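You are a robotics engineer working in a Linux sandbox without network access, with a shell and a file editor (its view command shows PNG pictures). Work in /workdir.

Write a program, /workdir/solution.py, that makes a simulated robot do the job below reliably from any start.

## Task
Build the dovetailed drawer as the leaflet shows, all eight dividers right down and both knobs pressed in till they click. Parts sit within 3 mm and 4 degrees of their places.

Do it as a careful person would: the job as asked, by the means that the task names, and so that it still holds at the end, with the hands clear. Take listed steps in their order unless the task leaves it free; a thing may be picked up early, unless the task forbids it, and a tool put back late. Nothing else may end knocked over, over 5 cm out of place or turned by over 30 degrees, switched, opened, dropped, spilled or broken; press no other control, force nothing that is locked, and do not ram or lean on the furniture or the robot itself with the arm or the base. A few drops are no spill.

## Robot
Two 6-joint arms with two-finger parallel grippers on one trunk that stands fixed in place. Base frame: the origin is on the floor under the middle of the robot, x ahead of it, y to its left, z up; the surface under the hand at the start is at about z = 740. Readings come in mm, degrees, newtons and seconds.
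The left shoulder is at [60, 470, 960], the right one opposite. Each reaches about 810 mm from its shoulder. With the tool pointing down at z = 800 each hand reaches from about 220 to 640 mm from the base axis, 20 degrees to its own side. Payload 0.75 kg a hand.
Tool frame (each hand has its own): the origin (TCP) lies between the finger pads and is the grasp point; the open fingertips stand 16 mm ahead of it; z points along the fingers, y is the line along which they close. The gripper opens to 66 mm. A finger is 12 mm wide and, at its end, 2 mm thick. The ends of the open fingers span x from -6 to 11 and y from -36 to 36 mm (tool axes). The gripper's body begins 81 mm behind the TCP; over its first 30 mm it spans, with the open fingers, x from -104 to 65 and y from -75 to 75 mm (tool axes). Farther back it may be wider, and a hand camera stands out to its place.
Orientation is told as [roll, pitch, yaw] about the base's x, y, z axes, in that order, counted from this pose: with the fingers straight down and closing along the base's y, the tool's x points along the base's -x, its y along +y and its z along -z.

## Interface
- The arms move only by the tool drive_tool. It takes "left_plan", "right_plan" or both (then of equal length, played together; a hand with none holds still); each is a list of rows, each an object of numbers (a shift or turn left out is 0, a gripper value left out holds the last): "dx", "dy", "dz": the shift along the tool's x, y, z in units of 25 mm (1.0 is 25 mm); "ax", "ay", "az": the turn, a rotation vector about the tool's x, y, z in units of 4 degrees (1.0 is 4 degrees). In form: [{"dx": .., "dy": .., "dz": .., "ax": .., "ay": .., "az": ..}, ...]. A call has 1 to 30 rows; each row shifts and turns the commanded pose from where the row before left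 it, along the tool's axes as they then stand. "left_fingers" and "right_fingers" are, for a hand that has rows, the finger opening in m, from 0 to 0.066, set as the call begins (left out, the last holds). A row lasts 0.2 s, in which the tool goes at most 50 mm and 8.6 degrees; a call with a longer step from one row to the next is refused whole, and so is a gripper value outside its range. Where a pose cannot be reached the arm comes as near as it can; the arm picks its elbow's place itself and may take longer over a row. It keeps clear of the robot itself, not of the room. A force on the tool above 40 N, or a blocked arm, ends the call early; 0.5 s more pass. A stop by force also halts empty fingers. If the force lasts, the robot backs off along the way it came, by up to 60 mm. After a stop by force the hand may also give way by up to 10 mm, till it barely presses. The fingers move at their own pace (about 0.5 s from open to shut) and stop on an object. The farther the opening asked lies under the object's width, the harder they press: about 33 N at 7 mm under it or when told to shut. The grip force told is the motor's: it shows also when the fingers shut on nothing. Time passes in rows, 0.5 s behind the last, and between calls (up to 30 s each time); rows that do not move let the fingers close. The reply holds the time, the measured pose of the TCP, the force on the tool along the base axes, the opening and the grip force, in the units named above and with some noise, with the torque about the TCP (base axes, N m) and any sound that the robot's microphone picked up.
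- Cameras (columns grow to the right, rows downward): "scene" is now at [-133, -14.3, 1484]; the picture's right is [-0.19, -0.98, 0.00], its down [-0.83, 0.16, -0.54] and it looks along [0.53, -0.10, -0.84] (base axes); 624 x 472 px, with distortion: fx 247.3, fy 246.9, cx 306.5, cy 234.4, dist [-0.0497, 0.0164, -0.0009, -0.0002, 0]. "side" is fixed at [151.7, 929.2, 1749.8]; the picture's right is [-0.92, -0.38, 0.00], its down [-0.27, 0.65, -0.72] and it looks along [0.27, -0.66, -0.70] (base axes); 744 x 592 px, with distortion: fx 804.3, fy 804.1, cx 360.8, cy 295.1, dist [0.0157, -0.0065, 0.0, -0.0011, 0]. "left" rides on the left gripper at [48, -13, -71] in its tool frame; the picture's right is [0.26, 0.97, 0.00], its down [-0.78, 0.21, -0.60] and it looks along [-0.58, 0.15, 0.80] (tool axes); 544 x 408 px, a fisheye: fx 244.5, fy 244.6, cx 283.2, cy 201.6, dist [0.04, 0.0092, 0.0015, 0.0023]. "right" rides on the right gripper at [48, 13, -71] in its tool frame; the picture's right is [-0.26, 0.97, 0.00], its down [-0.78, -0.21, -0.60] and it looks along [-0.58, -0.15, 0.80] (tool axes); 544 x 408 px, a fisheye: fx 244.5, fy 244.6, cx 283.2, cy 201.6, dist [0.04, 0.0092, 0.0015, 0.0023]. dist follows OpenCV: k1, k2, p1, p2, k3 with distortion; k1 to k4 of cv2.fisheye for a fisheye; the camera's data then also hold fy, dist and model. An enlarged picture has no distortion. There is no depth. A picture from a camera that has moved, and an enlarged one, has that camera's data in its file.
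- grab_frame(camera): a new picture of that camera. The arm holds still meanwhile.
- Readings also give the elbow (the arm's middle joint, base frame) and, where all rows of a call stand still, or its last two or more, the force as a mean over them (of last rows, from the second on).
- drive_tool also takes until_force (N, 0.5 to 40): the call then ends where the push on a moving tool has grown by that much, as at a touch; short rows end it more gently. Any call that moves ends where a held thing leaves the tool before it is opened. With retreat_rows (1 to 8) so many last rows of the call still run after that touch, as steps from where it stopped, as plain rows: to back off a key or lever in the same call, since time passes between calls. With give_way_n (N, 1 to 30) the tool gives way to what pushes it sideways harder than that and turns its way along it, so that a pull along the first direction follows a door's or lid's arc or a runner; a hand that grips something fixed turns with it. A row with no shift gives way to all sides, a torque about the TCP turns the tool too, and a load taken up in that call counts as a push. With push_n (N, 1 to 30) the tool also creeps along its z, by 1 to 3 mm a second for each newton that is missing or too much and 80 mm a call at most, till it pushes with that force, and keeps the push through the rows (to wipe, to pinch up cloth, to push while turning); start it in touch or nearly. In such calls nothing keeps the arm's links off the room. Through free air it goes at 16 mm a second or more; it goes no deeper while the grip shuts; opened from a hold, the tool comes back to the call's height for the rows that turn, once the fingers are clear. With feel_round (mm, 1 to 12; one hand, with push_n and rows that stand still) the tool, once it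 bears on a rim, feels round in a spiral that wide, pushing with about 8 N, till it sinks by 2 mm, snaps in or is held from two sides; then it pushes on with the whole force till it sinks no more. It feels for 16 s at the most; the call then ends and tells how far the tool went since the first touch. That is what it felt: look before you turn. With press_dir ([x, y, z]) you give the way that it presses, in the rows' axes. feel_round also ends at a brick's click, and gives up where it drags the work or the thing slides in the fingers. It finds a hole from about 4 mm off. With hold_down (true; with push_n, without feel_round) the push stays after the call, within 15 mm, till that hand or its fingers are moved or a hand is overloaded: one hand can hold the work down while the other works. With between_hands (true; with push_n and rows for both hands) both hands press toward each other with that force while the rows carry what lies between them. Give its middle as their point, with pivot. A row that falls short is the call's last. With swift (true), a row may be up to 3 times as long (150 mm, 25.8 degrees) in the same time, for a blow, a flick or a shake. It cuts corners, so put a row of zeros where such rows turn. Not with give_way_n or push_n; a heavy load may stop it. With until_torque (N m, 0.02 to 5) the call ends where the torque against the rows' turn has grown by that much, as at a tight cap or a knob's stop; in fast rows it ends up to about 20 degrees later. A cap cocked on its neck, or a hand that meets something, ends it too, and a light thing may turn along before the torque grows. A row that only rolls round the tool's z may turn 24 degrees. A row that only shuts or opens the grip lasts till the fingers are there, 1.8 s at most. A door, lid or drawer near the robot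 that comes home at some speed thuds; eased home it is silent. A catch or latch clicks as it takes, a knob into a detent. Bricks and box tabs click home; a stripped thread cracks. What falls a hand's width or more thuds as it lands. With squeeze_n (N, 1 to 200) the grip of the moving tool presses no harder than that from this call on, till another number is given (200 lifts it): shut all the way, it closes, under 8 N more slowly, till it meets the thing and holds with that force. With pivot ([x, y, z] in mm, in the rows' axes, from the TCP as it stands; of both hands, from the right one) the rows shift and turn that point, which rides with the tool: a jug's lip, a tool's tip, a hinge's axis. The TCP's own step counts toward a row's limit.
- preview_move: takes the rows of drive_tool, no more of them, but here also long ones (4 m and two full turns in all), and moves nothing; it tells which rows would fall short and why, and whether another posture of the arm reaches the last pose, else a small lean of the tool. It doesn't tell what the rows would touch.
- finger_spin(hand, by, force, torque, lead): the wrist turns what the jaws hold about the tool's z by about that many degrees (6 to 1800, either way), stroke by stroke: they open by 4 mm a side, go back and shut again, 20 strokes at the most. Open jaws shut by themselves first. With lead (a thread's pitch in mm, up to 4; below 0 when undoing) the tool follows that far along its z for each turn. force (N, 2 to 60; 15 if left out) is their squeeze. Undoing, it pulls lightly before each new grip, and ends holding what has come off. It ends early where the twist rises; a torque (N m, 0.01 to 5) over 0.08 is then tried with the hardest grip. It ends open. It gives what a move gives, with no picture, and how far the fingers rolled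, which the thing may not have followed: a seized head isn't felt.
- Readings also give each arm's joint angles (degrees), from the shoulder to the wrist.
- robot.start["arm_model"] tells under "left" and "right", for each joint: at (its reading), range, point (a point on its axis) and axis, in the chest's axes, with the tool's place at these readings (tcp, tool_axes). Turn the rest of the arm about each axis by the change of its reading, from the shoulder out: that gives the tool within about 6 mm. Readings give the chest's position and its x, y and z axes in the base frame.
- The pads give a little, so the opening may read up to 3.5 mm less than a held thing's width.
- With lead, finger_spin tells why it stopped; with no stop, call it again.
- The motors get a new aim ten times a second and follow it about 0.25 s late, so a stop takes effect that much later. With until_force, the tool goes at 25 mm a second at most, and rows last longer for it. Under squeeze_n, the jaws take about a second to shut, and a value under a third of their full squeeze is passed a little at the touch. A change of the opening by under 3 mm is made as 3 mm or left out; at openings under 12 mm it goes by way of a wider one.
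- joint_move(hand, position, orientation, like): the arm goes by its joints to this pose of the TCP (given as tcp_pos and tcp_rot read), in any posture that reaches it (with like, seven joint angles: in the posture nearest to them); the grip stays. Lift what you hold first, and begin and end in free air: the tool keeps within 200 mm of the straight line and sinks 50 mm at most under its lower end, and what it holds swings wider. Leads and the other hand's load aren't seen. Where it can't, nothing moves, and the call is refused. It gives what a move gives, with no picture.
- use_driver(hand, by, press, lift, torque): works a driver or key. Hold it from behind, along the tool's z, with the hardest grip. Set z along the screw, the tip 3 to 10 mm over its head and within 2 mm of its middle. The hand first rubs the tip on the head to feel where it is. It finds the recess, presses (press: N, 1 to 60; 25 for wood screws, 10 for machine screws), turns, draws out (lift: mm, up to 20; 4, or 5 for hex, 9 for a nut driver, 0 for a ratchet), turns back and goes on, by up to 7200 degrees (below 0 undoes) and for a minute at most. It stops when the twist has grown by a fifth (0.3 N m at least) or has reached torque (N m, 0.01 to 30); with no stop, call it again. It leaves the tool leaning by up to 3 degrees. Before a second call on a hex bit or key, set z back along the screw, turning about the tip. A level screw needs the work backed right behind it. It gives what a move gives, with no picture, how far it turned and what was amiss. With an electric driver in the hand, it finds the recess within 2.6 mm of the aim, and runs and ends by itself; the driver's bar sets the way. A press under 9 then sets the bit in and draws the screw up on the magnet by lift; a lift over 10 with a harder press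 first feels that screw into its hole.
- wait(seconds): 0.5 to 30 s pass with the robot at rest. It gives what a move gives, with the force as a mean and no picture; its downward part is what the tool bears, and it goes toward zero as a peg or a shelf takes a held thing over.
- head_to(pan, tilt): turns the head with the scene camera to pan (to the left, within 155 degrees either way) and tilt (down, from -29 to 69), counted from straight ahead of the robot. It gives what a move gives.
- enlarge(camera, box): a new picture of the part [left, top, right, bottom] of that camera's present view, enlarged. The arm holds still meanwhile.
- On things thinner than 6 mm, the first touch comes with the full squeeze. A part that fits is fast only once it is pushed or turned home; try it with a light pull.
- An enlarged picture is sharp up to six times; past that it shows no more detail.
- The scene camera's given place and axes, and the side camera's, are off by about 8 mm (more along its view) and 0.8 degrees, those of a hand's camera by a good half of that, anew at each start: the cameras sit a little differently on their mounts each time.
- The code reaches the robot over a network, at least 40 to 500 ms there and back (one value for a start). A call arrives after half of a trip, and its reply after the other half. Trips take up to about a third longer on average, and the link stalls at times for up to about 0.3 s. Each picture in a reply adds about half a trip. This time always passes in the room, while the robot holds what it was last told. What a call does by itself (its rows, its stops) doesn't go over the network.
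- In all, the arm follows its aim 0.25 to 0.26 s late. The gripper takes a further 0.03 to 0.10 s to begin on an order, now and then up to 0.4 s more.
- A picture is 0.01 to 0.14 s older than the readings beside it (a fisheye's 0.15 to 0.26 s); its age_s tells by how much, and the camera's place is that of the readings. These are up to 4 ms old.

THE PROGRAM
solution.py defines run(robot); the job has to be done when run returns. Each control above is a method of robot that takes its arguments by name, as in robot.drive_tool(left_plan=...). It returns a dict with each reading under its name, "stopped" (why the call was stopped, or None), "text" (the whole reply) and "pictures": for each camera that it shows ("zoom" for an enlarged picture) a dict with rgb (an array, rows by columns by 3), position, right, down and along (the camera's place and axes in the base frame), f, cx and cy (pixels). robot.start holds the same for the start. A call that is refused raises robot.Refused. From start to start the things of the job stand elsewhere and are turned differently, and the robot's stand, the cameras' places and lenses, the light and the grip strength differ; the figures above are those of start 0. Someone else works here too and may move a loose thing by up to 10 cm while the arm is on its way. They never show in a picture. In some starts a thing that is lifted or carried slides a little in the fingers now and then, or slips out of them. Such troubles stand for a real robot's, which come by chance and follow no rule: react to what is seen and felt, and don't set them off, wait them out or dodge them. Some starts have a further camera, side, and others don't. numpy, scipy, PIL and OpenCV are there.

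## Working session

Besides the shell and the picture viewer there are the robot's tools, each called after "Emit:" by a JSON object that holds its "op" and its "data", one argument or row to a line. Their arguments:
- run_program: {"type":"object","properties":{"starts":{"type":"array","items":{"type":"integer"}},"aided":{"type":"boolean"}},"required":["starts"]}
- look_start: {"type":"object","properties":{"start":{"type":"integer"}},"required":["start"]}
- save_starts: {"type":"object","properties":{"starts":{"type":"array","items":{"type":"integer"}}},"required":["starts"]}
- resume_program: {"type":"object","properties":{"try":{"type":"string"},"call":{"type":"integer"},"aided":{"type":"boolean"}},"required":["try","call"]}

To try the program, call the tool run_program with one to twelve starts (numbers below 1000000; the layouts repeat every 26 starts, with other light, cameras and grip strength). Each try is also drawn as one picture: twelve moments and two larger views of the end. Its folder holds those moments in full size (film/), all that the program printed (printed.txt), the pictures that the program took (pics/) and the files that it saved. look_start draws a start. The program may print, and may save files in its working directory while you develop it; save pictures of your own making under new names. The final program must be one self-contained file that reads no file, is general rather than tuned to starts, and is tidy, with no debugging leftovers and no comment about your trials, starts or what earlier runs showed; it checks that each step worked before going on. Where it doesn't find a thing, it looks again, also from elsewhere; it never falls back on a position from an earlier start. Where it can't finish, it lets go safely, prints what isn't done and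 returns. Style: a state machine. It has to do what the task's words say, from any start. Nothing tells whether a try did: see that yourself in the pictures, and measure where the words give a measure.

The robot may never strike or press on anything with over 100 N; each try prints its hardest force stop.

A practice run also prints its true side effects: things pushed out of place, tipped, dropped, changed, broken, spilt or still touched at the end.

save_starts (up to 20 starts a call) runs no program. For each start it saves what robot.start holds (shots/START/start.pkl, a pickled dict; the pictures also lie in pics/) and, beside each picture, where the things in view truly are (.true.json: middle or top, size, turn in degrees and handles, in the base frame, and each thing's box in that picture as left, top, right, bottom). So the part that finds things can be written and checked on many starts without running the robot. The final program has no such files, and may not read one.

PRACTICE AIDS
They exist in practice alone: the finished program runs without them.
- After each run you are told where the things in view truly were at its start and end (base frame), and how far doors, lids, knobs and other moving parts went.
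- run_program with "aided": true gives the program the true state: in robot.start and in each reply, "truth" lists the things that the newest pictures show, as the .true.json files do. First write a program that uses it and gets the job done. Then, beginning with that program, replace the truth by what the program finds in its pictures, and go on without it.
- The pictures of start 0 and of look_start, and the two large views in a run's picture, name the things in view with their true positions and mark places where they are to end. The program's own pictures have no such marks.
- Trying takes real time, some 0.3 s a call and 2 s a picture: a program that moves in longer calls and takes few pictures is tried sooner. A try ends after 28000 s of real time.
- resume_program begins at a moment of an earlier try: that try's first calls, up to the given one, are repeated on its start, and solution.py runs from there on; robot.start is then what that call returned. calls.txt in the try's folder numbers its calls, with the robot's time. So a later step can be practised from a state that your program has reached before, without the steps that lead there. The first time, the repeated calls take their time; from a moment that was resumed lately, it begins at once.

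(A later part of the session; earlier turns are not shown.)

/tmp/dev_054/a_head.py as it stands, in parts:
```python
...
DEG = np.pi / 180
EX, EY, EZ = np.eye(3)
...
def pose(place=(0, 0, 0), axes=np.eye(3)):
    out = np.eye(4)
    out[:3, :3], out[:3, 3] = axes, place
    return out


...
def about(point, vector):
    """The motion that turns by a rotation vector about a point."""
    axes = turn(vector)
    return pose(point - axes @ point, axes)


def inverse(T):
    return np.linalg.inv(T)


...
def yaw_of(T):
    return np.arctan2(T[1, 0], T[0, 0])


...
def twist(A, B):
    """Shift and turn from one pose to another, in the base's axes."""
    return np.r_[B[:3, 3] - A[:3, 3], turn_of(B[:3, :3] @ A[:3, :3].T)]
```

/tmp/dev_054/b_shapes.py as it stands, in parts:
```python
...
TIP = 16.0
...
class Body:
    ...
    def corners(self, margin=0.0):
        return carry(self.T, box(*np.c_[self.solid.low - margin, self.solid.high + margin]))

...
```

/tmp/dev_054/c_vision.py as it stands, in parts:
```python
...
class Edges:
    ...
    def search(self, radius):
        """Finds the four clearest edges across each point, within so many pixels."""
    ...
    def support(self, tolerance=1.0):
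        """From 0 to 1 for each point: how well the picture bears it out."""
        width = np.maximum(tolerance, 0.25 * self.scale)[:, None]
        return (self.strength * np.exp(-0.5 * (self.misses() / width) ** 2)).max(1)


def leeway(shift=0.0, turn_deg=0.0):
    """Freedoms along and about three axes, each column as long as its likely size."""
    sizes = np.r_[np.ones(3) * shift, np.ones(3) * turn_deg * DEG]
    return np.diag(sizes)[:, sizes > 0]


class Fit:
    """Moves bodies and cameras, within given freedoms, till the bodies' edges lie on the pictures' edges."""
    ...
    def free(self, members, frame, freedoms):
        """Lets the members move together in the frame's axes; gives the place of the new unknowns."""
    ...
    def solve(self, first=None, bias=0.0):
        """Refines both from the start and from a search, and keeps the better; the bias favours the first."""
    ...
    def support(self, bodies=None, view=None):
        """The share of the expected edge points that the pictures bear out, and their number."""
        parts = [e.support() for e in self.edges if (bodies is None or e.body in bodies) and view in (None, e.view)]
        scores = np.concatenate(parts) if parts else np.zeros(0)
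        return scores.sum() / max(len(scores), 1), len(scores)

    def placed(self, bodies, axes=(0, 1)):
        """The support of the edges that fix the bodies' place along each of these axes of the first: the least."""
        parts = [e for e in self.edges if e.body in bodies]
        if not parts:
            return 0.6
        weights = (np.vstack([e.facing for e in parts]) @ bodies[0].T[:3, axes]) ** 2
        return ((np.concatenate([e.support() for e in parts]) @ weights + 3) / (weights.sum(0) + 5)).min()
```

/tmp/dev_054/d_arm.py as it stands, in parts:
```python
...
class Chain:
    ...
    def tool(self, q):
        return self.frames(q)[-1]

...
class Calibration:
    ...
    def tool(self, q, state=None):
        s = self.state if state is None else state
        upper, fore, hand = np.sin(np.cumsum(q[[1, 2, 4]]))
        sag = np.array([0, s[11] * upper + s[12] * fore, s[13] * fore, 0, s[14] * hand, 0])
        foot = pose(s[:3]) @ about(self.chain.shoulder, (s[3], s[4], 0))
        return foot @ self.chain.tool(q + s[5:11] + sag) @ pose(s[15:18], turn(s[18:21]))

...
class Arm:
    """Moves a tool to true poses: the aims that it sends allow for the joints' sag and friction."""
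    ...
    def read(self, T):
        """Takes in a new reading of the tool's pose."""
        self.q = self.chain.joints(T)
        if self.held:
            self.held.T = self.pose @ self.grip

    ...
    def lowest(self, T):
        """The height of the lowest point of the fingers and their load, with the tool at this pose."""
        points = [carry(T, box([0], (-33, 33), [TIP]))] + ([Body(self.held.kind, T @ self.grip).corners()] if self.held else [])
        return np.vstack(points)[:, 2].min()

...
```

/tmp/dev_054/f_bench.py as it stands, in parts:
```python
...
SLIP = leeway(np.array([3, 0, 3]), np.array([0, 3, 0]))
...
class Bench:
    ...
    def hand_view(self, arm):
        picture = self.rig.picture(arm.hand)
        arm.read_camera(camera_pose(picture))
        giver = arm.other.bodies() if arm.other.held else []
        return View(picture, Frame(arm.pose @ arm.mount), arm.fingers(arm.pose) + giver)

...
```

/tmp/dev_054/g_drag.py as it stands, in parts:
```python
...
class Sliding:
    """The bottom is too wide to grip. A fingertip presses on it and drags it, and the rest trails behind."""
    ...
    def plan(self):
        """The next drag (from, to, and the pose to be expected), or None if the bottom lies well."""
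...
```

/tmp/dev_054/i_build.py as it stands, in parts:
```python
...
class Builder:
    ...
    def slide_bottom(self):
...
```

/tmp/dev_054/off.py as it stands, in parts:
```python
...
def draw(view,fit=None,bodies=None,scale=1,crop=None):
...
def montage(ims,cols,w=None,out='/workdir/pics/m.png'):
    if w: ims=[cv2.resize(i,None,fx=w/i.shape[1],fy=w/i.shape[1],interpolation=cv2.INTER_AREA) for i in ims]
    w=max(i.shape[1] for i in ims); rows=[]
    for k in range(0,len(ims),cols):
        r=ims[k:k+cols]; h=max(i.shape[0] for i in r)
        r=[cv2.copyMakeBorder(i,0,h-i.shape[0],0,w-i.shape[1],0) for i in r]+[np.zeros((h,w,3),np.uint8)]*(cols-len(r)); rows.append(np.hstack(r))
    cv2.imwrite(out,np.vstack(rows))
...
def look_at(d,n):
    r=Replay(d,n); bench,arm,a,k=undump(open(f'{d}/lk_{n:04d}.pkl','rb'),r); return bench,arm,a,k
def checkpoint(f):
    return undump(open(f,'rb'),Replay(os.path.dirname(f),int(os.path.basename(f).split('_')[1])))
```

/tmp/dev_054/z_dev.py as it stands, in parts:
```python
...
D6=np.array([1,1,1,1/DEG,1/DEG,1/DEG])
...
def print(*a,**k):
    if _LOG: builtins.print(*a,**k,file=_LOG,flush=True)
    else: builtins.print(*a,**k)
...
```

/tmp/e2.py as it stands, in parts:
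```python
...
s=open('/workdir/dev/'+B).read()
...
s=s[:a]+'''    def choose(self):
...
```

View /workdir/pics/m.png

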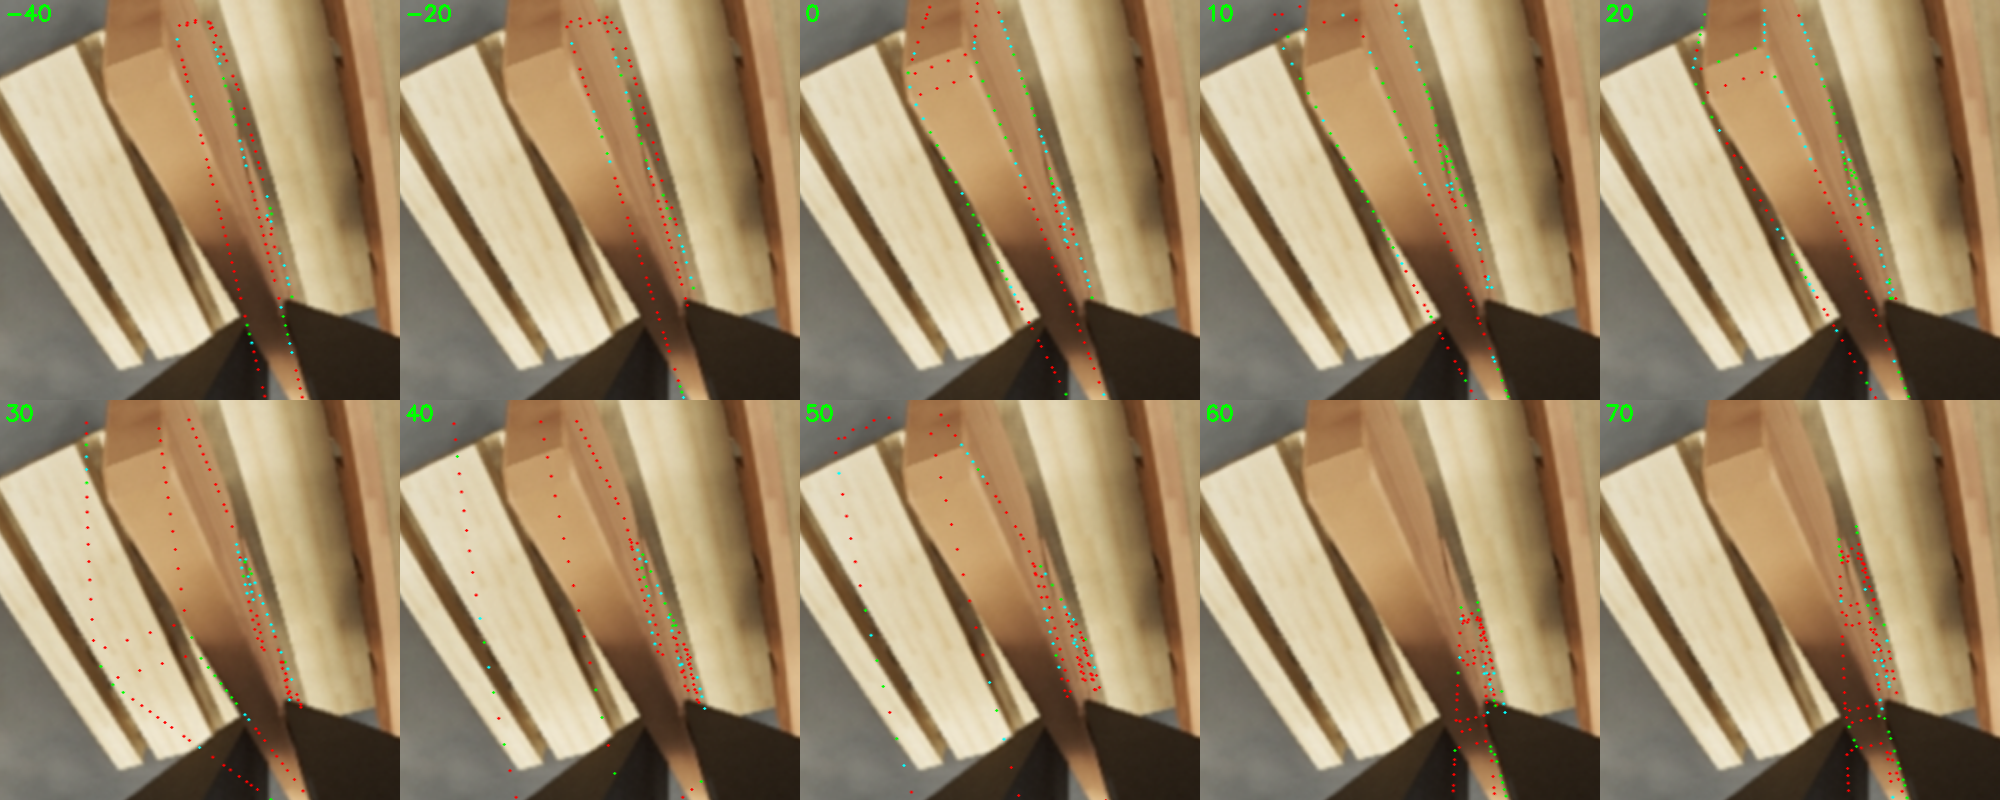

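```bash
cd /workdir; cat > /tmp/l4.py <<'E'
exec(open('/workdir/dev/off.py').read())
ims=[]
for d,n in (('runs/053_start135',566),('runs/055_start141',513),('runs/053_start130',None),):
    if n is None: continue
    b,arm,a,k=look_at(d,n)
    v=b.hand_view(arm); part=arm.held; start=part.T; pads=arm.pose@pose(EZ*(TIP-4))
    for name,F in (('slip',SLIP),('slip+give',leeway(np.array([3,.5,3]),np.array([.7,3,.7])))):
        R=[]; t=time.time()
        for pitch in range(-60,61,10):
          for sl in (0,8,16):
            part.T=pose(-EZ*sl)@about(pads[:3,3],pads[:3,1]*pitch*DEG)@start
            fit=Fit([v],[part],b.bodies); fit.free([part],pads,F); fit.solve(bias=.02)
            R.append((fit.placed([part]),fit.support([part]),pitch,sl,twist(np.eye(4),inverse(pads)@part.T@inverse(start)@pads)*D6,part.corners()[:,2].min(),draw(v,fit,scale=2)[:500,300:750]))
        R.sort(key=lambda r:-r[0]); print(d,name,'%.1fs'%(time.time()-t))
        for r in R[:5]: print('   pl %.2f'%r[0],'sup %.2f %d'%r[1],r[2],r[3],r[4],'low %.0f'%r[5])
        ims.append(R[0][-1])
montage(ims,4)
E
python /tmp/l4.py; cat > /tmp/sl3.py <<'E'
import glob,re,collections,numpy as np
C=collections.defaultdict(list)
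for f in sorted(glob.glob('runs/049_*/log.txt')+glob.glob('runs/05*/log.txt')):
    st=None;k=0
    for l in open(f):
        m=re.match(r'\[(\d+)\] (\w+) ?(.*?) t=',l)
        if m: st=m.group(2); job=re.sub(r' \d|far |near ','',m.group(3)); k=0; continue
        g=re.search(r'look (\d+) .*part ([\d.]+)/(\d+) pl ([\d.]+).*grip \[([^\]]*)\]',l)
        if g and st in('take','lift'): C[job].append((float(g.group(4)),float(g.group(2)),f[5:-8],g.group(1),g.group(5)))
for j,v in C.items():
    v.sort(); print(j,len(v),np.percentile([x[0] for x in v],[1,5,25,50,75]))
    for x in v[:5]: print('    ',x)
E
python /tmp/sl3.py
```

```text
runs/053_start135 slip 2.0s
   pl 0.34 sup 0.34 143 40 16 [ 2.44 -0.01 16.80  0.00 41.74  0.00] low 747
   pl 0.34 sup 0.31 145 50 8 [ 1.61 -0.00 17.66 -0.00 42.68  0.00] low 746
   pl 0.33 sup 0.31 144 40 8 [ 0.05 -0.00 15.58  0.00 39.10  0.00] low 751
   pl 0.32 sup 0.30 144 40 0 [-2.58 -0.00 11.44  0.00 34.18  0.00] low 761
   pl 0.31 sup 0.31 146 50 16 [ 3.96 -0.01 18.99  0.00 45.43  0.00] low 742
runs/053_start135 slip+give 1.8s
   pl 0.42 sup 0.42 147 40 16 [ 2.26  0.45 16.10 -1.53 41.22  0.51] low 748
   pl 0.39 sup 0.38 148 40 8 [ 1.84  0.46 14.80 -1.33 40.21  0.53] low 751
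   pl 0.35 sup 0.35 148 50 16 [ 3.14  0.32 16.31 -0.85 43.87  0.64] low 746
   pl 0.33 sup 0.32 143 40 0 [-0.08  1.08  8.10 -1.05 36.57  0.53] low 761
   pl 0.32 sup 0.30 147 50 8 [ 3.29  0.81 12.13 -0.34 46.31  0.55] low 748
runs/055_start141 slip 2.0s
   pl 0.48 sup 0.54 140 20 0 [ 2.62  0.00  9.74  0.00 20.78 -0.00] low 780
   pl 0.46 sup 0.56 139 20 8 [ 2.75 -0.02  9.93  0.00 20.98  0.00] low 779
   pl 0.46 sup 0.57 139 20 16 [ 2.85 -0.03 10.13  0.00 21.12 -0.00] low 779
   pl 0.44 sup 0.55 144 30 8 [ 3.10 -0.02 10.05  0.00 21.46  0.00] low 778
   pl 0.40 sup 0.53 140 30 0 [  4.76   0.00   8.49   0.00  21.26   0.00] low 780
runs/055_start141 slip+give 1.9s
   pl 0.49 sup 0.47 151 60 8 [  0.14   0.96  11.32   2.59  60.67   1.87] low 744
   pl 0.48 sup 0.57 141 20 8 [ 2.42  0.03  9.97  0.05 20.46 -0.19] low 780
   pl 0.47 sup 0.56 137 20 16 [ 2.71 -0.13 10.62 -0.05 20.79 -0.05] low 779
   pl 0.47 sup 0.54 143 20 0 [ 2.19  0.19  9.41  0.14 20.19 -0.37] low 781
   pl 0.46 sup 0.44 142 60 16 [  2.60   0.35  18.92   2.31  59.70   1.91] low 736
the side 99 [0.4686 0.489  0.56   0.61   0.65  ]
     (0.4, 0.56, '049_start115', '36', ' 0.4  0.1  0.0  0.6  1.3  0.5')
     (0.47, 0.63, '049_start110', '87', ' 1.5 -0.3 -2.4  0.0  0.4  0.0')
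     (0.48, 0.5, '050_start119', '37', '-0.4  0.0 -0.5 -0.1  0.9  0.3')
     (0.48, 0.53, '050_start128', '56', '-0.3 -0.1 -0.1 -0.1  0.8  0.4')
     (0.48, 0.71, '050_start124', '49', '-0.4 -0.2  0.1 -0.5 -1.5 -0.1')
the back 49 [0.4896 0.536  0.61   0.66   0.68  ]
     (0.48, 0.58, '050_start125', '212', ' 0.9  0.2  1.7  0.4  0.1  0.1')
     (0.5, 0.51, '050_start123', '202', ' 1.1 -0.2  2.7 -0.7 -0.7  0.0')
     (0.52, 0.54, '055_start147', '149', '-1.1  0.1  0.4 -0.1 -0.0  0.2')
     (0.56, 0.56, '053_start129', '112', ' 0.5  0.1 -1.5 -0.3  0.3 -0.4')
     (0.57, 0.74, '053_start138', '204', ' 1.2 -0.0 -0.7  0.1 -0.2 -0.2')
the face 49 [0.4132 0.474  0.55   0.58   0.61  ]
     (0.37, 0.38, '050_start123', '271', '-0.5 -0.2  0.5  0.2 -1.1 -0.1')
     (0.46, 0.66, '050_start119', '192', '-1.0  0.2 -0.9 -0.1 -1.5 -0.1')
     (0.47, 0.48, '053_start132', '148', '-1.5 -0.3 -1.2 -0.2 -1.0 -0.0')
     (0.48, 0.62, '050_start119', '174', '-0.4 -0.1  0.3  0.1 -0.2  0.3')
     (0.51, 0.52, '049_start110', '165', '-0.8 -0.3  0.1 -0.2 -0.1 -0.1')
knob 90 [0.45   0.48   0.5325 0.59   0.63  ]
     (0.45, 0.43, '053_start132', '188', '-1.3  0.0 -2.4 -0.0 -2.4 -0.0')
     (0.45, 0.45, '050_start124', '315', '-0.3 -0.3  1.5  0.0  3.7 -0.0')
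     (0.46, 0.42, '050_start125', '297', ' 1.2  0.1 -0.6  0.0 -0.8  0.0')
     (0.47, 0.5, '053_start133', '254', ' 0.9 -0.2 -1.8 -0.0  0.3 -0.1')
     (0.48, 0.45, '055_start151', '356', '-0.5  0.0 -0.6  0.0 -1.1  0.0')
long divider 135 [0.45 0.47 0.52 0.56 0.6 ]
     (0.37, 0.71, '050_start124', '452', ' 0.9 -0.1 -0.7  0.2 -1.5 -0.0')
     (0.45, 0.5, '049_start115', '380', '-0.5  0.1 -0.5  0.0  0.1  0.1')
     (0.45, 0.67, '055_start145', '323', '-0.4  0.0 -0.4 -0.0 -0.2  0.1')
     (0.46, 0.62, '050_start126', '499', ' 0.1  0.0  0.1 -0.3  0.2  0.0')
     (0.46, 0.69, '050_start125', '550', ' 0.0 -0.1 -0.0 -0.1  0.2  0.1')
short divider 223 [0.4022 0.45   0.52   0.56   0.6   ]
     (0.38, 0.36, '055_start141', '513', '-2.3  0.3 -0.8 -0.2  8.6 -0.3')
     (0.4, 0.42, '049_start107', '524', '-1.8 -0.1 -1.1  0.1 -0.7 -0.0')
     (0.4, 0.42, '055_start150', '493', ' 0.2  0.0  0.3 -0.1 -0.9 -0.2')
     (0.41, 0.65, '053_start133', '469', ' 0.4 -0.1 -0.7 -0.0 -0.2 -0.1')
     (0.42, 0.44, '049_start107', '565', '-0.5 -0.1 -1.6  0.1 -0.1 -0.2')
```

```bash
cd /workdir; grep -c "drop 13" runs/04[2-9]*/log.txt runs/05*/log.txt | grep -v ":0"; grep -v "^  move\|^     ends\|^  look" runs/055_start151/log.txt | cut -c1-150 | sed -n 1,130p
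```

```text
runs/043_start58/log.txt:1
runs/043_start61/log.txt:1
runs/043_start67/log.txt:1
runs/043_start71/log.txt:2
runs/044_start97/log.txt:1
runs/045_start102/log.txt:1
runs/050_start118/log.txt:2
runs/050_start123/log.txt:2
runs/050_start128/log.txt:1
runs/053_start136/log.txt:1
runs/055_start149/log.txt:2
[0] begin the far side t=0 real=0
[2] survey the far side t=5 real=4
[7] calibrate the far side t=6 real=56
[16] slide_bottom the far side t=45 real=86
[28] slide_bottom the far side t=74 real=117
[38] slide_bottom the far side t=91 real=138
[48] slide_bottom the far side t=106 real=156
   NOTE 54 left hand out of reach, approached as far as the arm can row 2 (row 2: the arm would meet the robot's body; short by 0.0 mm and 0.0 degrees
   NOTE 55 left hand out of reach, approached as far as the arm can row 1 (row 1: the arm would meet the robot's body; short by 4.0 mm and 0.0 degrees
[58] slide_bottom the far side t=119 real=173
   NOTE 64 left hand out of reach, approached as far as the arm can row 2 (row 2: the arm would meet the robot's body; short by 0.0 mm and 0.0 degrees
   NOTE 65 left hand out of reach, approached as far as the arm can row 1 (row 1: the arm would meet the robot's body; short by 3.0 mm and 0.0 degrees
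[68] slide_bottom the far side t=131 real=188
   NOTE 74 left hand out of reach, approached as far as the arm can row 2 (row 2: the arm would meet the robot's body; short by 0.0 mm and 0.0 degrees
   NOTE 75 left hand out of reach, approached as far as the arm can row 1 (row 1: the arm would meet the robot's body; short by 5.0 mm and 0.0 degrees
[78] slide_bottom the far side t=143 real=204
   NOTE 84 left hand out of reach, approached as far as the arm can row 2 (row 2: the arm would meet the robot's body; short by 0.0 mm and 0.0 degrees
   NOTE 85 left hand out of reach, approached as far as the arm can row 1 (row 1: the arm would meet the robot's body; short by 3.0 mm and 0.0 degrees
[88] slide_bottom the far side t=155 real=218
   NOTE 94 left hand out of reach, approached as far as the arm can row 2 (row 2: the arm would meet the robot's body; short by 0.0 mm and 0.0 degrees
   NOTE 95 left hand out of reach, approached as far as the arm can row 1 (row 1: the arm would meet the robot's body; short by 6.0 mm and 0.0 degrees
[98] slide_bottom the far side t=166 real=233
   NOTE 104 left hand out of reach, approached as far as the arm can row 2 (row 2: the arm would meet the robot's body; short by 0.0 mm and 0.0 degree
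   NOTE 105 left hand out of reach, approached as far as the arm can row 1 (row 1: the arm would meet the robot's body; short by 3.0 mm and 0.0 degree
[108] slide_bottom the far side t=178 real=248
   NOTE 114 left hand out of reach, approached as far as the arm can row 2 (row 2: the arm would meet the robot's body; short by 0.0 mm and 0.0 degree
   NOTE 115 left hand out of reach, approached as far as the arm can row 1 (row 1: the arm would meet the robot's body; short by 3.0 mm and 0.0 degree
[118] slide_bottom the far side t=190 real=264
   NOTE 124 left hand out of reach, approached as far as the arm can row 2 (row 2: the arm would meet the robot's body; short by 0.0 mm and 0.0 degree
   NOTE 125 left hand out of reach, approached as far as the arm can row 1 (row 1: the arm would meet the robot's body; short by 1.0 mm and 0.0 degree
[128] slide_bottom the far side t=201 real=281
   NOTE 134 left hand out of reach, approached as far as the arm can row 2 (row 2: the arm would meet the robot's body; short by 0.0 mm and 0.0 degree
   NOTE 135 left hand out of reach, approached as far as the arm can row 1 (row 1: the arm would meet the robot's body; short by 3.0 mm and 0.0 degree
[138] slide_bottom the far side t=213 real=298
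[138] choose the far side t=213 real=299
[138] reach the far side t=213 real=301
  grasp right tilt 25 at -20 open 34/34 cost 2.2 drop 0 top True inner True unseen True
[144] take the far side t=234 real=319
[149] lift the far side t=244 real=327
[151] bring the far side t=247 real=334
[156] stand_side the far side t=263 real=356
[165] release the far side t=278 real=377
[167] check the far side t=282 real=379
checked the far side [-0.8 -9.7  0.0  0.0  0.0  0.2] [ 0.0  0.0]  -> push_wall
[169] push_wall the far side t=282 real=382
[178] check the far side t=300 real=399
checked the far side [-0.3  0.4  0.0  0.0  0.0  0.0] [ 0.0  0.0]  -> None
[180] choose the near side t=300 real=404
[180] reach the near side t=300 real=406
  grasp left tilt -10 at -20 open 34/30 cost 0.7 drop 0 top True inner True unseen True
[185] take the near side t=315 real=420
[189] lift the near side t=323 real=427
[191] bring the near side t=326 real=433
[194] stand_side the near side t=332 real=445
[202] release the near side t=345 real=460
[204] check the near side t=348 real=462
checked the near side [ 1.7 -6.7  0.0  0.0  0.0  0.1] [ 0.0  0.0]  -> push_wall
[206] push_wall the near side t=348 real=466
[215] check the near side t=368 real=486
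checked the near side [ 0.6 -1.2  0.0  0.0  0.0  0.8] [ 0.0  0.0]  -> slide_side
[217] slide_side the near side t=368 real=490
[228] push_wall the near side t=388 real=510
[237] check the near side t=405 real=524
checked the near side [-0.0 -1.2 -0.0  0.0  0.0  0.7] [-0.0 -0.0]  -> slide_side
[239] slide_side the near side t=405 real=529
[252] push_wall the near side t=432 real=555
[262] check the near side t=455 real=583
checked the near side [ 0.1 -0.3  0.0  0.0  0.0  0.1] [ 0.0  0.0]  -> None
[264] choose the back t=455 real=587
[264] reach the back t=455 real=590
  grasp left tilt 0 at -20 open 38/38 cost 0.4 drop 0 top True inner False unseen False
[268] take the back t=465 real=603
[272] lift the back t=473 real=611
[274] bring the back t=476 real=618
[278] start_board the back t=486 real=636
[289] lower_board the back t=506 real=672
[299] release the back t=521 real=697
[301] check the back t=526 real=702
checked the back [-0.8 -0.4  0.5 -0.0  0.2  0.0] [ 0.8  0.1]  -> None
[303] choose the face t=526 real=708
[303] reach the face t=526 real=709
  grasp right tilt 0 at -20 open 40/40 cost 0.4 drop 0 top True inner True unseen True
[309] take the face t=545 real=727
[313] lift the face t=553 real=735
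[315] bring the face t=556 real=741
[319] start_board the face t=566 real=758
[330] lower_board the face t=586 real=788
[340] release the face t=600 real=820
[342] check the face t=605 real=827
checked the face [ 1.0 -0.5 -0.0 -0.2 -0.0  0.1] [-0.1  0.0] slack 0.8 -> None
[344] choose knob 1 t=605 real=831
[344] reach knob 1 t=605 real=835
  grasp right tilt 45 at -15 open 46/46 cost 8.2 drop 0 top True inner True unseen False
[349] take knob 1 t=621 real=852
[355] lift knob 1 t=633 real=865
[357] bring knob 1 t=636 real=872
[361] start_knob knob 1 t=644 real=888
[371] release knob 1 t=659 real=921
[373] check knob 1 t=664 real=927
checked knob 1 [-2.3 -0.2 -0.6 -0.0 -0.4  0.1] [-0.7 -0.6]  -> pinch_knob
[375] pinch_knob knob 1 t=664 real=931
   NOTE 381 heard snap
[383] check knob 1 t=688 real=960
checked knob 1 [-0.2 -0.2 -0.1 -0.0  0.1  0.0] [-0.1 -0.1]  -> None
[385] choose knob 2 t=688 real=964
[385] reach knob 2 t=688 real=965
  grasp right tilt 30 at -16 open 46/46 cost 11.5 drop 0 top True inner True unseen False
[390] take knob 2 t=701 real=978
[396] lift knob 2 t=714 real=990
[398] bring knob 2 t=716 real=995
[401] start_knob knob 2 t=722 real=1008
[416] release knob 2 t=750 real=1051
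[418] check knob 2 t=755 real=1058
checked knob 2 [-2.2  0.2 -0.9  0.2  0.1  0.5] [-0.9 -0.9]  -> pinch_knob
[420] pinch_knob knob 2 t=755 real=1061
   NOTE 426 heard snap
[428] check knob 2 t=779 real=1084
checked knob 2 [-0.1 -0.1 -0.1 -0.0 -0.2 -0.0] [-0.1 -0.0]  -> None
[430] choose long divider 1 t=779 real=1089
[430] reach long divider 1 t=779 real=1091
  grasp left tilt 10 at 59 open 24/24 cost 0.3 drop 0 top True inner False unseen False
[435] take long divider 1 t=794 real=1105
[440] lift long divider 1 t=804 real=1116
[442] bring long divider 1 t=807 real=1120
[446] start_divider long divider 1 t=818 real=1139
[456] level_divider long divider 1 t=834 real=1174
[465] lower_divider long divider 1 t=852 real=1217
[470] release long divider 1 t=859 real=1233
[472] check long divider 1 t=864 real=1239
checked long divider 1 [-0.1  0.0 -0.1  0.1  0.1 -0.2] [ 0.2 -0.3]  -> None
```

```bash
cd /workdir; cat dev/g_drag.py; cat > /tmp/b1.py <<'E'
exec(open('/workdir/dev/off.py').read())
for f in sorted(glob.glob(sys.argv[1]+'/ck_*slide_bottom.pkl')):
    B=checkpoint(f).__self__; b=B.bench; s=Sliding(b); d=s.plan()
    print(f[-22:],b.bottom.T[:2,3],'%.1f'%(yaw_of(b.bottom.T)/DEG),'cost %.1f'%s.cost, None if d is None else (d[0][:2],d[1][:2],d[2][:2,3],round(yaw_of(d[2])/DEG,1)))
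E
python /tmp/b1.py runs/055_start151; sed -n 425,470p runs/055_start149/log.txt | cut -c1-220
```

```text
# ---------------------------------------------------------------- sliding the bottom to the work place

def spots(xs, ys, step=30):
    """Points over a rectangle, as complex numbers."""
    x, y = (np.linspace(a, b, int((b - a) / step) + 2) for a, b in (xs, ys))
    return (x[:, None] + 1j * y).ravel()


class Room:
    """The free room round places on the table, which are given as complex numbers."""

    def __init__(self, bodies):
        taken = TopView.filled([body.corners() for body in bodies], Ground.LOW, Ground.SIZE)
        free, inside = (cv2.distanceTransform(cells, cv2.DIST_L2, 3) for cells in (1 - taken, taken))
        self.map = (free - inside) * TopView.CELL

    def lack(self, places, wanted):
        return np.maximum(wanted - self.map[Ground.cells(np.stack([places.real, places.imag], -1))], 0)


class Sliding:
    """The bottom is too wide to grip. A fingertip presses on it and drags it, and the rest trails behind."""

    TOUCHES = np.array([0, 100, -100, 100 + 60j, 100 - 60j, -100 + 60j, -100 - 60j])
    TRAIL = np.array([1e6, 450, 450, 350, 350, 350, 350])
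    RIM = np.array([p for p in spots((-120, 120), (-75, 75), 20) if abs(p.real) > 119 or abs(p.imag) > 74])
    WITH_SIDES = spots((-140, 140), (-84, 84), 14)
    WITH_BOARDS = np.r_[spots((-140, 140), (-95, 95)), spots((-85, 85), (-145, -95))]

    def __init__(self, bench):
        loose = [body for body in bench.bodies if body is not bench.bottom]
        self.room, self.later_room = Room(loose), Room([body for body in loose if body.kind != "side"])
        self.shoulders = np.array([complex(*arm.chain.shoulder[:2]) for arm in bench.rig.arms])
        self.place, self.yaw = complex(*bench.bottom.T[:2, 3]), yaw_of(bench.bottom.T)

    def site_cost(self, place, yaw):
        """Low where both arms reach all of the drawer, with its face to the right and room round it."""
        yaw = wrap(yaw, np.pi)
        cost = (((place.real - 388) / 12) ** 2 + ((384 - place.real).clip(0) / 5) ** 2 + ((place.imag - 12) / 40) ** 2
                + (yaw / (6 * DEG)) ** 2)
        for room, shape in ((self.room, self.WITH_SIDES), (self.later_room, self.WITH_BOARDS)):
            cost = cost + (room.lack(place[:, None] + np.exp(1j * yaw)[:, None] * shape, 16).max(1) / 4) ** 2
        return cost

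    def outcome(self, touches, shifts):
        """The cost of each row of drags, and the bottom's place and yaw after the first of them."""
        count = len(touches)
        place, yaw, cost, first = np.full(count, self.place), np.full(count, self.yaw), np.zeros(count), None
        least = self.room.lack(self.place + np.exp(1j * self.yaw) * self.RIM, 16)
        shares = np.linspace(0, 1, 7)
        for touch, shift in zip(touches.T, shifts.T):
            lever = self.TOUCHES[touch] * np.exp(1j * yaw)
            fingers = (place + lever)[:, None] + shift[:, None] * shares
            angle = np.angle((lever + 1e-6) * np.conj(shift))[:, None]
            turned = 2 * np.arctan(np.tan(angle / 2) * np.exp(-np.outer(abs(shift) / self.TRAIL[touch], shares))) - angle
            places, yaws = fingers - lever[:, None] * np.exp(1j * turned), yaw[:, None] + turned
            rims = places[..., None] + np.exp(1j * yaws)[..., None] * self.RIM
            crowding = (self.room.lack(rims, 16) - least).max((1, 2)).clip(0) + (215 - rims.real.min((1, 2))).clip(0) / 3
            reach = abs(fingers[:, :, None] - self.shoulders).max(1).min(1)
            strain = (reach - 630).clip(0) / 10 + self.room.lack(fingers, 45).max(1) / 3
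            cost += (crowding / 3) ** 2 + (strain ** 2 + 1 + abs(shift) / 150) * (abs(shift) > 1)
            place, yaw = places[:, -1], yaws[:, -1]
            first = first or (place, yaw)
        return cost + self.site_cost(place, yaw), first

    def plan(self):
        """The next drag (from, to, and the pose to be expected), or None if the bottom lies well."""
        dice, count = np.random.default_rng(0), 1200
        touches = dice.integers(len(self.TOUCHES), size=(count, 3))
        used = np.arange(3) <= dice.integers(3, size=(count, 1))
        shifts = dice.normal(size=(count, 3, 2)) @ (70, 70j) * used
        for spread in np.geomspace(50, 4, 16):
            best = np.argsort(self.outcome(touches, shifts)[0] + dice.uniform(0, spread / 5, count))[np.arange(count) % 150]
            touches, shifts = touches[best], shifts[best]
            shifts[150:] += dice.normal(size=(count - 150, 3, 2)) @ (spread, spread * 1j) * (shifts[150:] != 0) / 2
        costs, (places, yaws) = self.outcome(touches, shifts)
        k = np.argmin(costs)
        self.cost, self.best = self.site_cost(np.array([self.place]), np.array([self.yaw]))[0], costs[k]
        if self.cost < costs[k] + 1.5:
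            return None
        start = self.place + self.TOUCHES[touches[k, 0]] * np.exp(1j * self.yaw)
        ends = [np.array([p.real, p.imag, TABLE + FLOOR]) for p in (start, start + shifts[k, 0])]
        return *ends, flat(places[k].real, places[k].imag, TABLE, yaws[k])
_0016_slide_bottom.pkl [ 601.56   64.29] -58.6 cost 416.7 (array([ 600.72,  180.91]), array([ 374.49,  201.39]), array([ 439.89,  104.83]), np.float64(-24.9))
_0028_slide_bottom.pkl [ 438.79   90.84] -35.7 cost 57.2 (array([ 392.58,  197.92]), array([ 266.86,  146.80]), array([ 349.23,   64.24]), np.float64(-14.1))
_0038_slide_bottom.pkl [ 345.77   58.31] -20.7 cost 84.0 (array([418.16, -33.12]), array([446.67,  -9.76]), array([ 365.08,   73.57]), np.float64(-14.6))
_0048_slide_bottom.pkl [ 357.10   69.81] -15.6 cost 44.4 (array([ 244.66,   38.88]), array([286.77, -37.12]), array([ 388.30,   20.26]), np.float64(-1.5))
_0058_slide_bottom.pkl [ 357.27   69.55] -15.5 cost 43.9 (array([ 244.85,   38.54]), array([286.93, -37.21]), array([ 388.46,   20.17]), np.float64(-1.5))
_0068_slide_bottom.pkl [ 358.74   66.49] -14.9 cost 39.5 (array([ 246.65,   34.29]), array([286.94, -36.37]), array([ 388.72,   20.55]), np.float64(-1.8))
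_0078_slide_bottom.pkl [ 358.65   66.53] -15.0 cost 39.8 (array([ 246.50,   34.54]), array([286.45, -35.75]), array([ 388.42,   20.83]), np.float64(-1.9))
_0088_slide_bottom.pkl [ 358.98   65.86] -14.9 cost 38.9 (array([ 246.91,   33.59]), array([286.64, -35.76]), array([ 388.62,   20.81]), np.float64(-1.9))
_0098_slide_bottom.pkl [ 358.90   65.91] -15.0 cost 39.2 (array([ 246.75,   33.93]), array([286.65, -35.18]), array([ 388.81,   21.06]), np.float64(-2.1))
_0108_slide_bottom.pkl [ 359.24   65.04] -14.9 cost 38.2 (array([ 247.20,   32.70]), array([286.33, -34.86]), array([ 388.59,   21.21]), np.float64(-2.2))
_0118_slide_bottom.pkl [ 360.08   63.78] -14.6 cost 35.9 (array([ 248.20,   30.88]), array([286.29, -34.51]), array([ 388.64,   21.38]), np.float64(-2.3))
_0128_slide_bottom.pkl [ 361.76   60.06] -13.9 cost 31.4 (array([ 250.25,   25.93]), array([286.66, -33.32]), array([ 389.39,   21.87]), np.float64(-2.7))
_0138_slide_bottom.pkl [ 362.32   58.86] -13.7 cost 30.0 (array([ 250.96,   24.23]), array([286.31, -32.94]), array([ 389.16,   22.04]), np.float64(-2.8))
[413] release long divider 3 t=787 real=1322
  move 415 l 6 miss [-0.3  0.0  1.5 -0.2 -0.4  0.3] F [-1.0  1.0 -5.0] w 23.8 
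[415] check long divider 3 t=793 real=1330
  look 415 corr [ 0.7 -0.2 -0.1 -0.2 -0.0 -0.1] sup 0.75 0.79 part 0.69/409 pl 0.65 foc 0.76  7s
checked long divider 3 [-0.2 -0.2  0.2  0.1  0.0 -0.1] [ 0.3  0.1]  -> None
[417] choose short divider 1 t=793 real=1337
[417] reach short divider 1 t=793 real=1361
  grasp right tilt -45 at 16 open 16/20 cost 20.3 drop 13 top True inner True unseen False
  move 419 l 43 miss [-1.2  0.4  0.6  0.1 -0.4 -0.1] F [-0.0 -1.0 -4.0] w 23.8 
  move 420 r 26 miss [ 1.4 -0.1  0.6  0.3  0.1 -0.1] F [-4.0 -7.0  4.0] w 15.9 
  look 421 corr [ 0.0  0.3  0.2 -0.2 -0.1  0.0] sup 0.72 0.78 part 0.59/146 pl 0.57 foc 0.75  4s
[423] take short divider 1 t=827 real=1388
  move 424 r 3 miss [ 0.1  0.8 -0.0  0.1 -0.1  0.0] F [-5.0 -5.0  6.0] w 15.9 
  look 424 corr [-0.2  0.1 -0.4 -0.1  0.1 -0.1] sup 0.71 part 0.55/134 pl 0.56 foc 0.60  2s
  move 426 r 8 miss [-0.1  2.7  0.3  0.2  0.3  0.4] F [-5.0 -4.0  5.0] w 15.9 
  move 427 r 7 miss [ 0.9  1.0  0.3  0.1 -0.0 -0.2] F [-2.0 -4.0  5.0] w 15.9 
[428] lift short divider 1 t=836 real=1397
  move 429 r 8 miss [-0.6  0.6 -0.8 -0.0  0.1 -0.1] F [-1.0 -0.0 -8.0] w 5.2  off [-278.2  114.9   68.6   -0.3    0.1   87.6]
  look 429 corr [-0.3  0.1  0.2 -0.2 -0.1  0.0] sup 0.75 part 0.69/153 pl 0.65 foc 0.60 grip [ 0.5 -0.2 -0.3  0.1 -0.2 -0.2]  off [-279.0  114.7   68.7   -0.2    0.6   87.9] 3s
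[430] bring short divider 1 t=839 real=1403
   NOTE 431 right hand out of reach, approached as far as the arm can row 19 (row 19: joint 6 at its end (1 is at the shoulder); short by 9.0 mm and 5.0 degrees)
  move 431 r 38 miss [ -60.9 -143.1    5.5    1.6   -0.6  -51.5] F [-7.0 -7.0  2.0] w 5.2  off [141.9 -60.3  75.2   0.8   1.5 -51.5]
short divider 1: the right arm was stopped: out of reach
[431] recover short divider 1 t=844 real=1409
  move 432 r 1 miss [ 3.0  1.0  1.9  0.2 -0.2 -0.3] F [-5.0 -4.0  1.0] w 5.2  off [136.7 -45.3  89.9   4.5   4.7 -51.1]
[433] bring short divider 1 t=846 real=1412
   NOTE 434 right hand out of reach, approached as far as the arm can row 8 (row 8: joint 6 at its end (1 is at the shoulder); short by 2.0 mm and 3.0 degrees)
  move 434 r 45 miss [ -45.1 -134.7   18.5    8.3    4.9  -59.7] F [-7.0 -6.0  2.0] w 5.2  off [133.8 -41.5  90.4  -3.6   8.9 -59.7]
short divider 1: the right arm was stopped: out of reach
[434] recover short divider 1 t=848 real=1414
  move 435 r 1 miss [ 2.4  5.2  5.7  0.6 -0.6  0.1] F [-5.0 -6.0  3.0] w 5.2  off [128.8 -36.1  98.2   0.0   8.7 -56.9]
[436] bring short divider 1 t=850 real=1417
   NOTE 437 right hand out of reach, approached as far as the arm can row 8 (row 8: joint 6 at its end (1 is at the shoulder); short by 2.0 mm and 3.0 degrees)
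  move 437 r 45 miss [ -38.4 -128.1   23.2    9.5    4.9  -59.8] F [-8.0 -6.0  3.0] w 5.2  off [127.8 -33.6  95.7  -3.5  10.1 -59.8]
short divider 1: the right arm was stopped: out of reach
[437] recover short divider 1 t=852 real=1419
  move 438 r 1 miss [ 3.2  3.4  5.2  0.5 -0.7  0.1] F [-6.0 -6.0  1.0] w 5.2  off [125.1 -27.5 102.9   1.4   9.2 -56.0]
[439] survey short divider 1 t=854 real=1422
  move 441 r 32 miss [ 0.6  0.9  0.6  0.1 -0.4 -0.1] F [-6.0  4.0 -6.0] w 5.2  off [ 606.7 -235.1  245.5  -45.5  -27.2 -111.1]
[444] bring short divider 1 t=862 real=1457
  move 445 r 28 miss [-0.1 -0.4 -2.0 -0.4 -0.1  0.2] F [-17.0 -13.0   2.0] w 5.2  off [ 0.6 -0.3 66.8  0.0 -0.4  0.2]
  look 445 corr [-0.9 -0.2  0.0 -0.2 -0.1 -0.2] sup 0.71 0.78 part 0.69/304 pl 0.67 foc 0.72 grip [-0.4  0.2 -0.5  0.2 -0.3  0.1]  off [ 0.5 -0.9 67.5  0.2 -0.3 -0.1] 5s
     ends [ 0.6 -0.9 22.9  0.6 -0.7 22.1]
[447] start_divider short divider 1 t=881 real=1482
  move 448 r 5 miss [-0.8 -0.8 -1.2 -0.4  0.1  0.0] F [ 4.0  3.0  2.0] w 5.2  off [-11.7  -1.0  60.0  -0.2   6.6   0.0]
  look 448 corr [-0.0  0.1 -0.4 -0.1 -0.1 -0.1] sup 0.69 0.78 part 0.71/301 pl 0.66 foc 0.72 grip [-0.0  0.1 -0.0  0.1  0.1 -0.1]  off [-11.6  -0.9  59.6  -0.0   6.5  -0.1] 8s
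```

```bash
cd /workdir; grep -h "NOTE.*out of reach" runs/04[2-9]*/log.txt runs/05*/log.txt | sed 's/.*(row [0-9]*: //; s/; short.*//' | sort | uniq -c; grep -c "NOTE.*joint [0-9] at" runs/04[2-9]*/log.txt runs/05*/log.txt | grep -v ":0"; cat > /tmp/t1.py <<'E'
exec(open('/workdir/dev/off.py').read())
class Go(Exception): pass
def follow(s,path,**k):
    for q in path[::2]: T=s.calibration.tool(q); print(q/DEG,T[:3,3],'tilt %.0f'%(np.arccos(-T[2,2])/DEG),'low %.0f'%s.lowest(T))
    raise Go()
Arm.follow=follow
st=checkpoint('runs/055_start149/ck_0430_bring.pkl'); B=st.__self__
try: st()
except Go: pass
E
python /tmp/t1.py
```

```text
      6 joint 6 at its end (1 is at the shoulder)
     41 the arm would meet the robot's body
runs/050_start123/log.txt:3
runs/055_start149/log.txt:3
[ 52.26  22.79 120.99 -80.62  33.47 127.72] [ 370.91 -218.04  857.74] tilt 45 low 820
[ 52.15  22.90 120.81 -81.12  32.99 127.53] [ 371.67 -215.97  857.74] tilt 45 low 820
[ 51.80  23.23 120.25 -82.59  31.56 126.99] [ 373.92 -209.81  857.73] tilt 45 low 820
[ 51.20  23.81 119.26 -85.05  29.18 126.14] [ 377.60 -199.76  857.71] tilt 45 low 820
[ 50.32  24.69 117.76 -88.48  25.83 125.10] [ 382.59 -186.11  857.68] tilt 45 low 820
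[ 49.16  25.92 115.65 -92.92  21.55 124.07] [ 388.75 -169.29  857.65] tilt 45 low 820
[ 47.76  27.57 112.78 -98.56  16.40 123.50] [ 395.88 -149.80  857.61] tilt 45 low 820
[  46.23   29.71  109.02 -106.58   10.48  124.83] [ 403.77 -128.23  857.57] tilt 45 low 820
[  44.68   32.36  104.26 -133.29    8.00  144.71] [ 423.26 -106.33  865.41] tilt 48 low 825
[ 43.25  35.56  98.45  85.81   8.00 -81.03] [416.88 -78.92 857.20] tilt 45 low 820
[ 42.04  39.26  91.61  72.67  14.03 -74.08] [429.51 -57.85 857.44] tilt 45 low 820
[ 41.11  43.41  83.82  66.28  21.65 -73.16] [437.91 -34.87 857.40] tilt 45 low 820
[ 40.46  47.92  75.25  61.62  29.26 -73.10] [445.80 -13.30 857.36] tilt 45 low 820
[ 40.06  52.65  66.14  57.96  36.64 -73.07] [ 452.93    6.19  857.32] tilt 45 low 820
[ 39.86  57.46  56.81  55.09  43.55 -72.81] [ 459.08   23.01  857.29] tilt 45 low 820
[ 39.78  62.10  47.73  52.89  49.72 -72.23] [ 464.07   36.66  857.26] tilt 45 low 820
[ 39.77  66.21  39.62  51.30  54.80 -71.40] [ 467.75   46.71  857.24] tilt 45 low 820
[ 39.78  69.22  33.67  50.30  58.29 -70.59] [ 470.01   52.86  857.23] tilt 45 low 820
[ 39.54  70.26  31.61  50.06  59.66 -70.53] [ 472.22   52.86  857.23] tilt 45 low 820
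```

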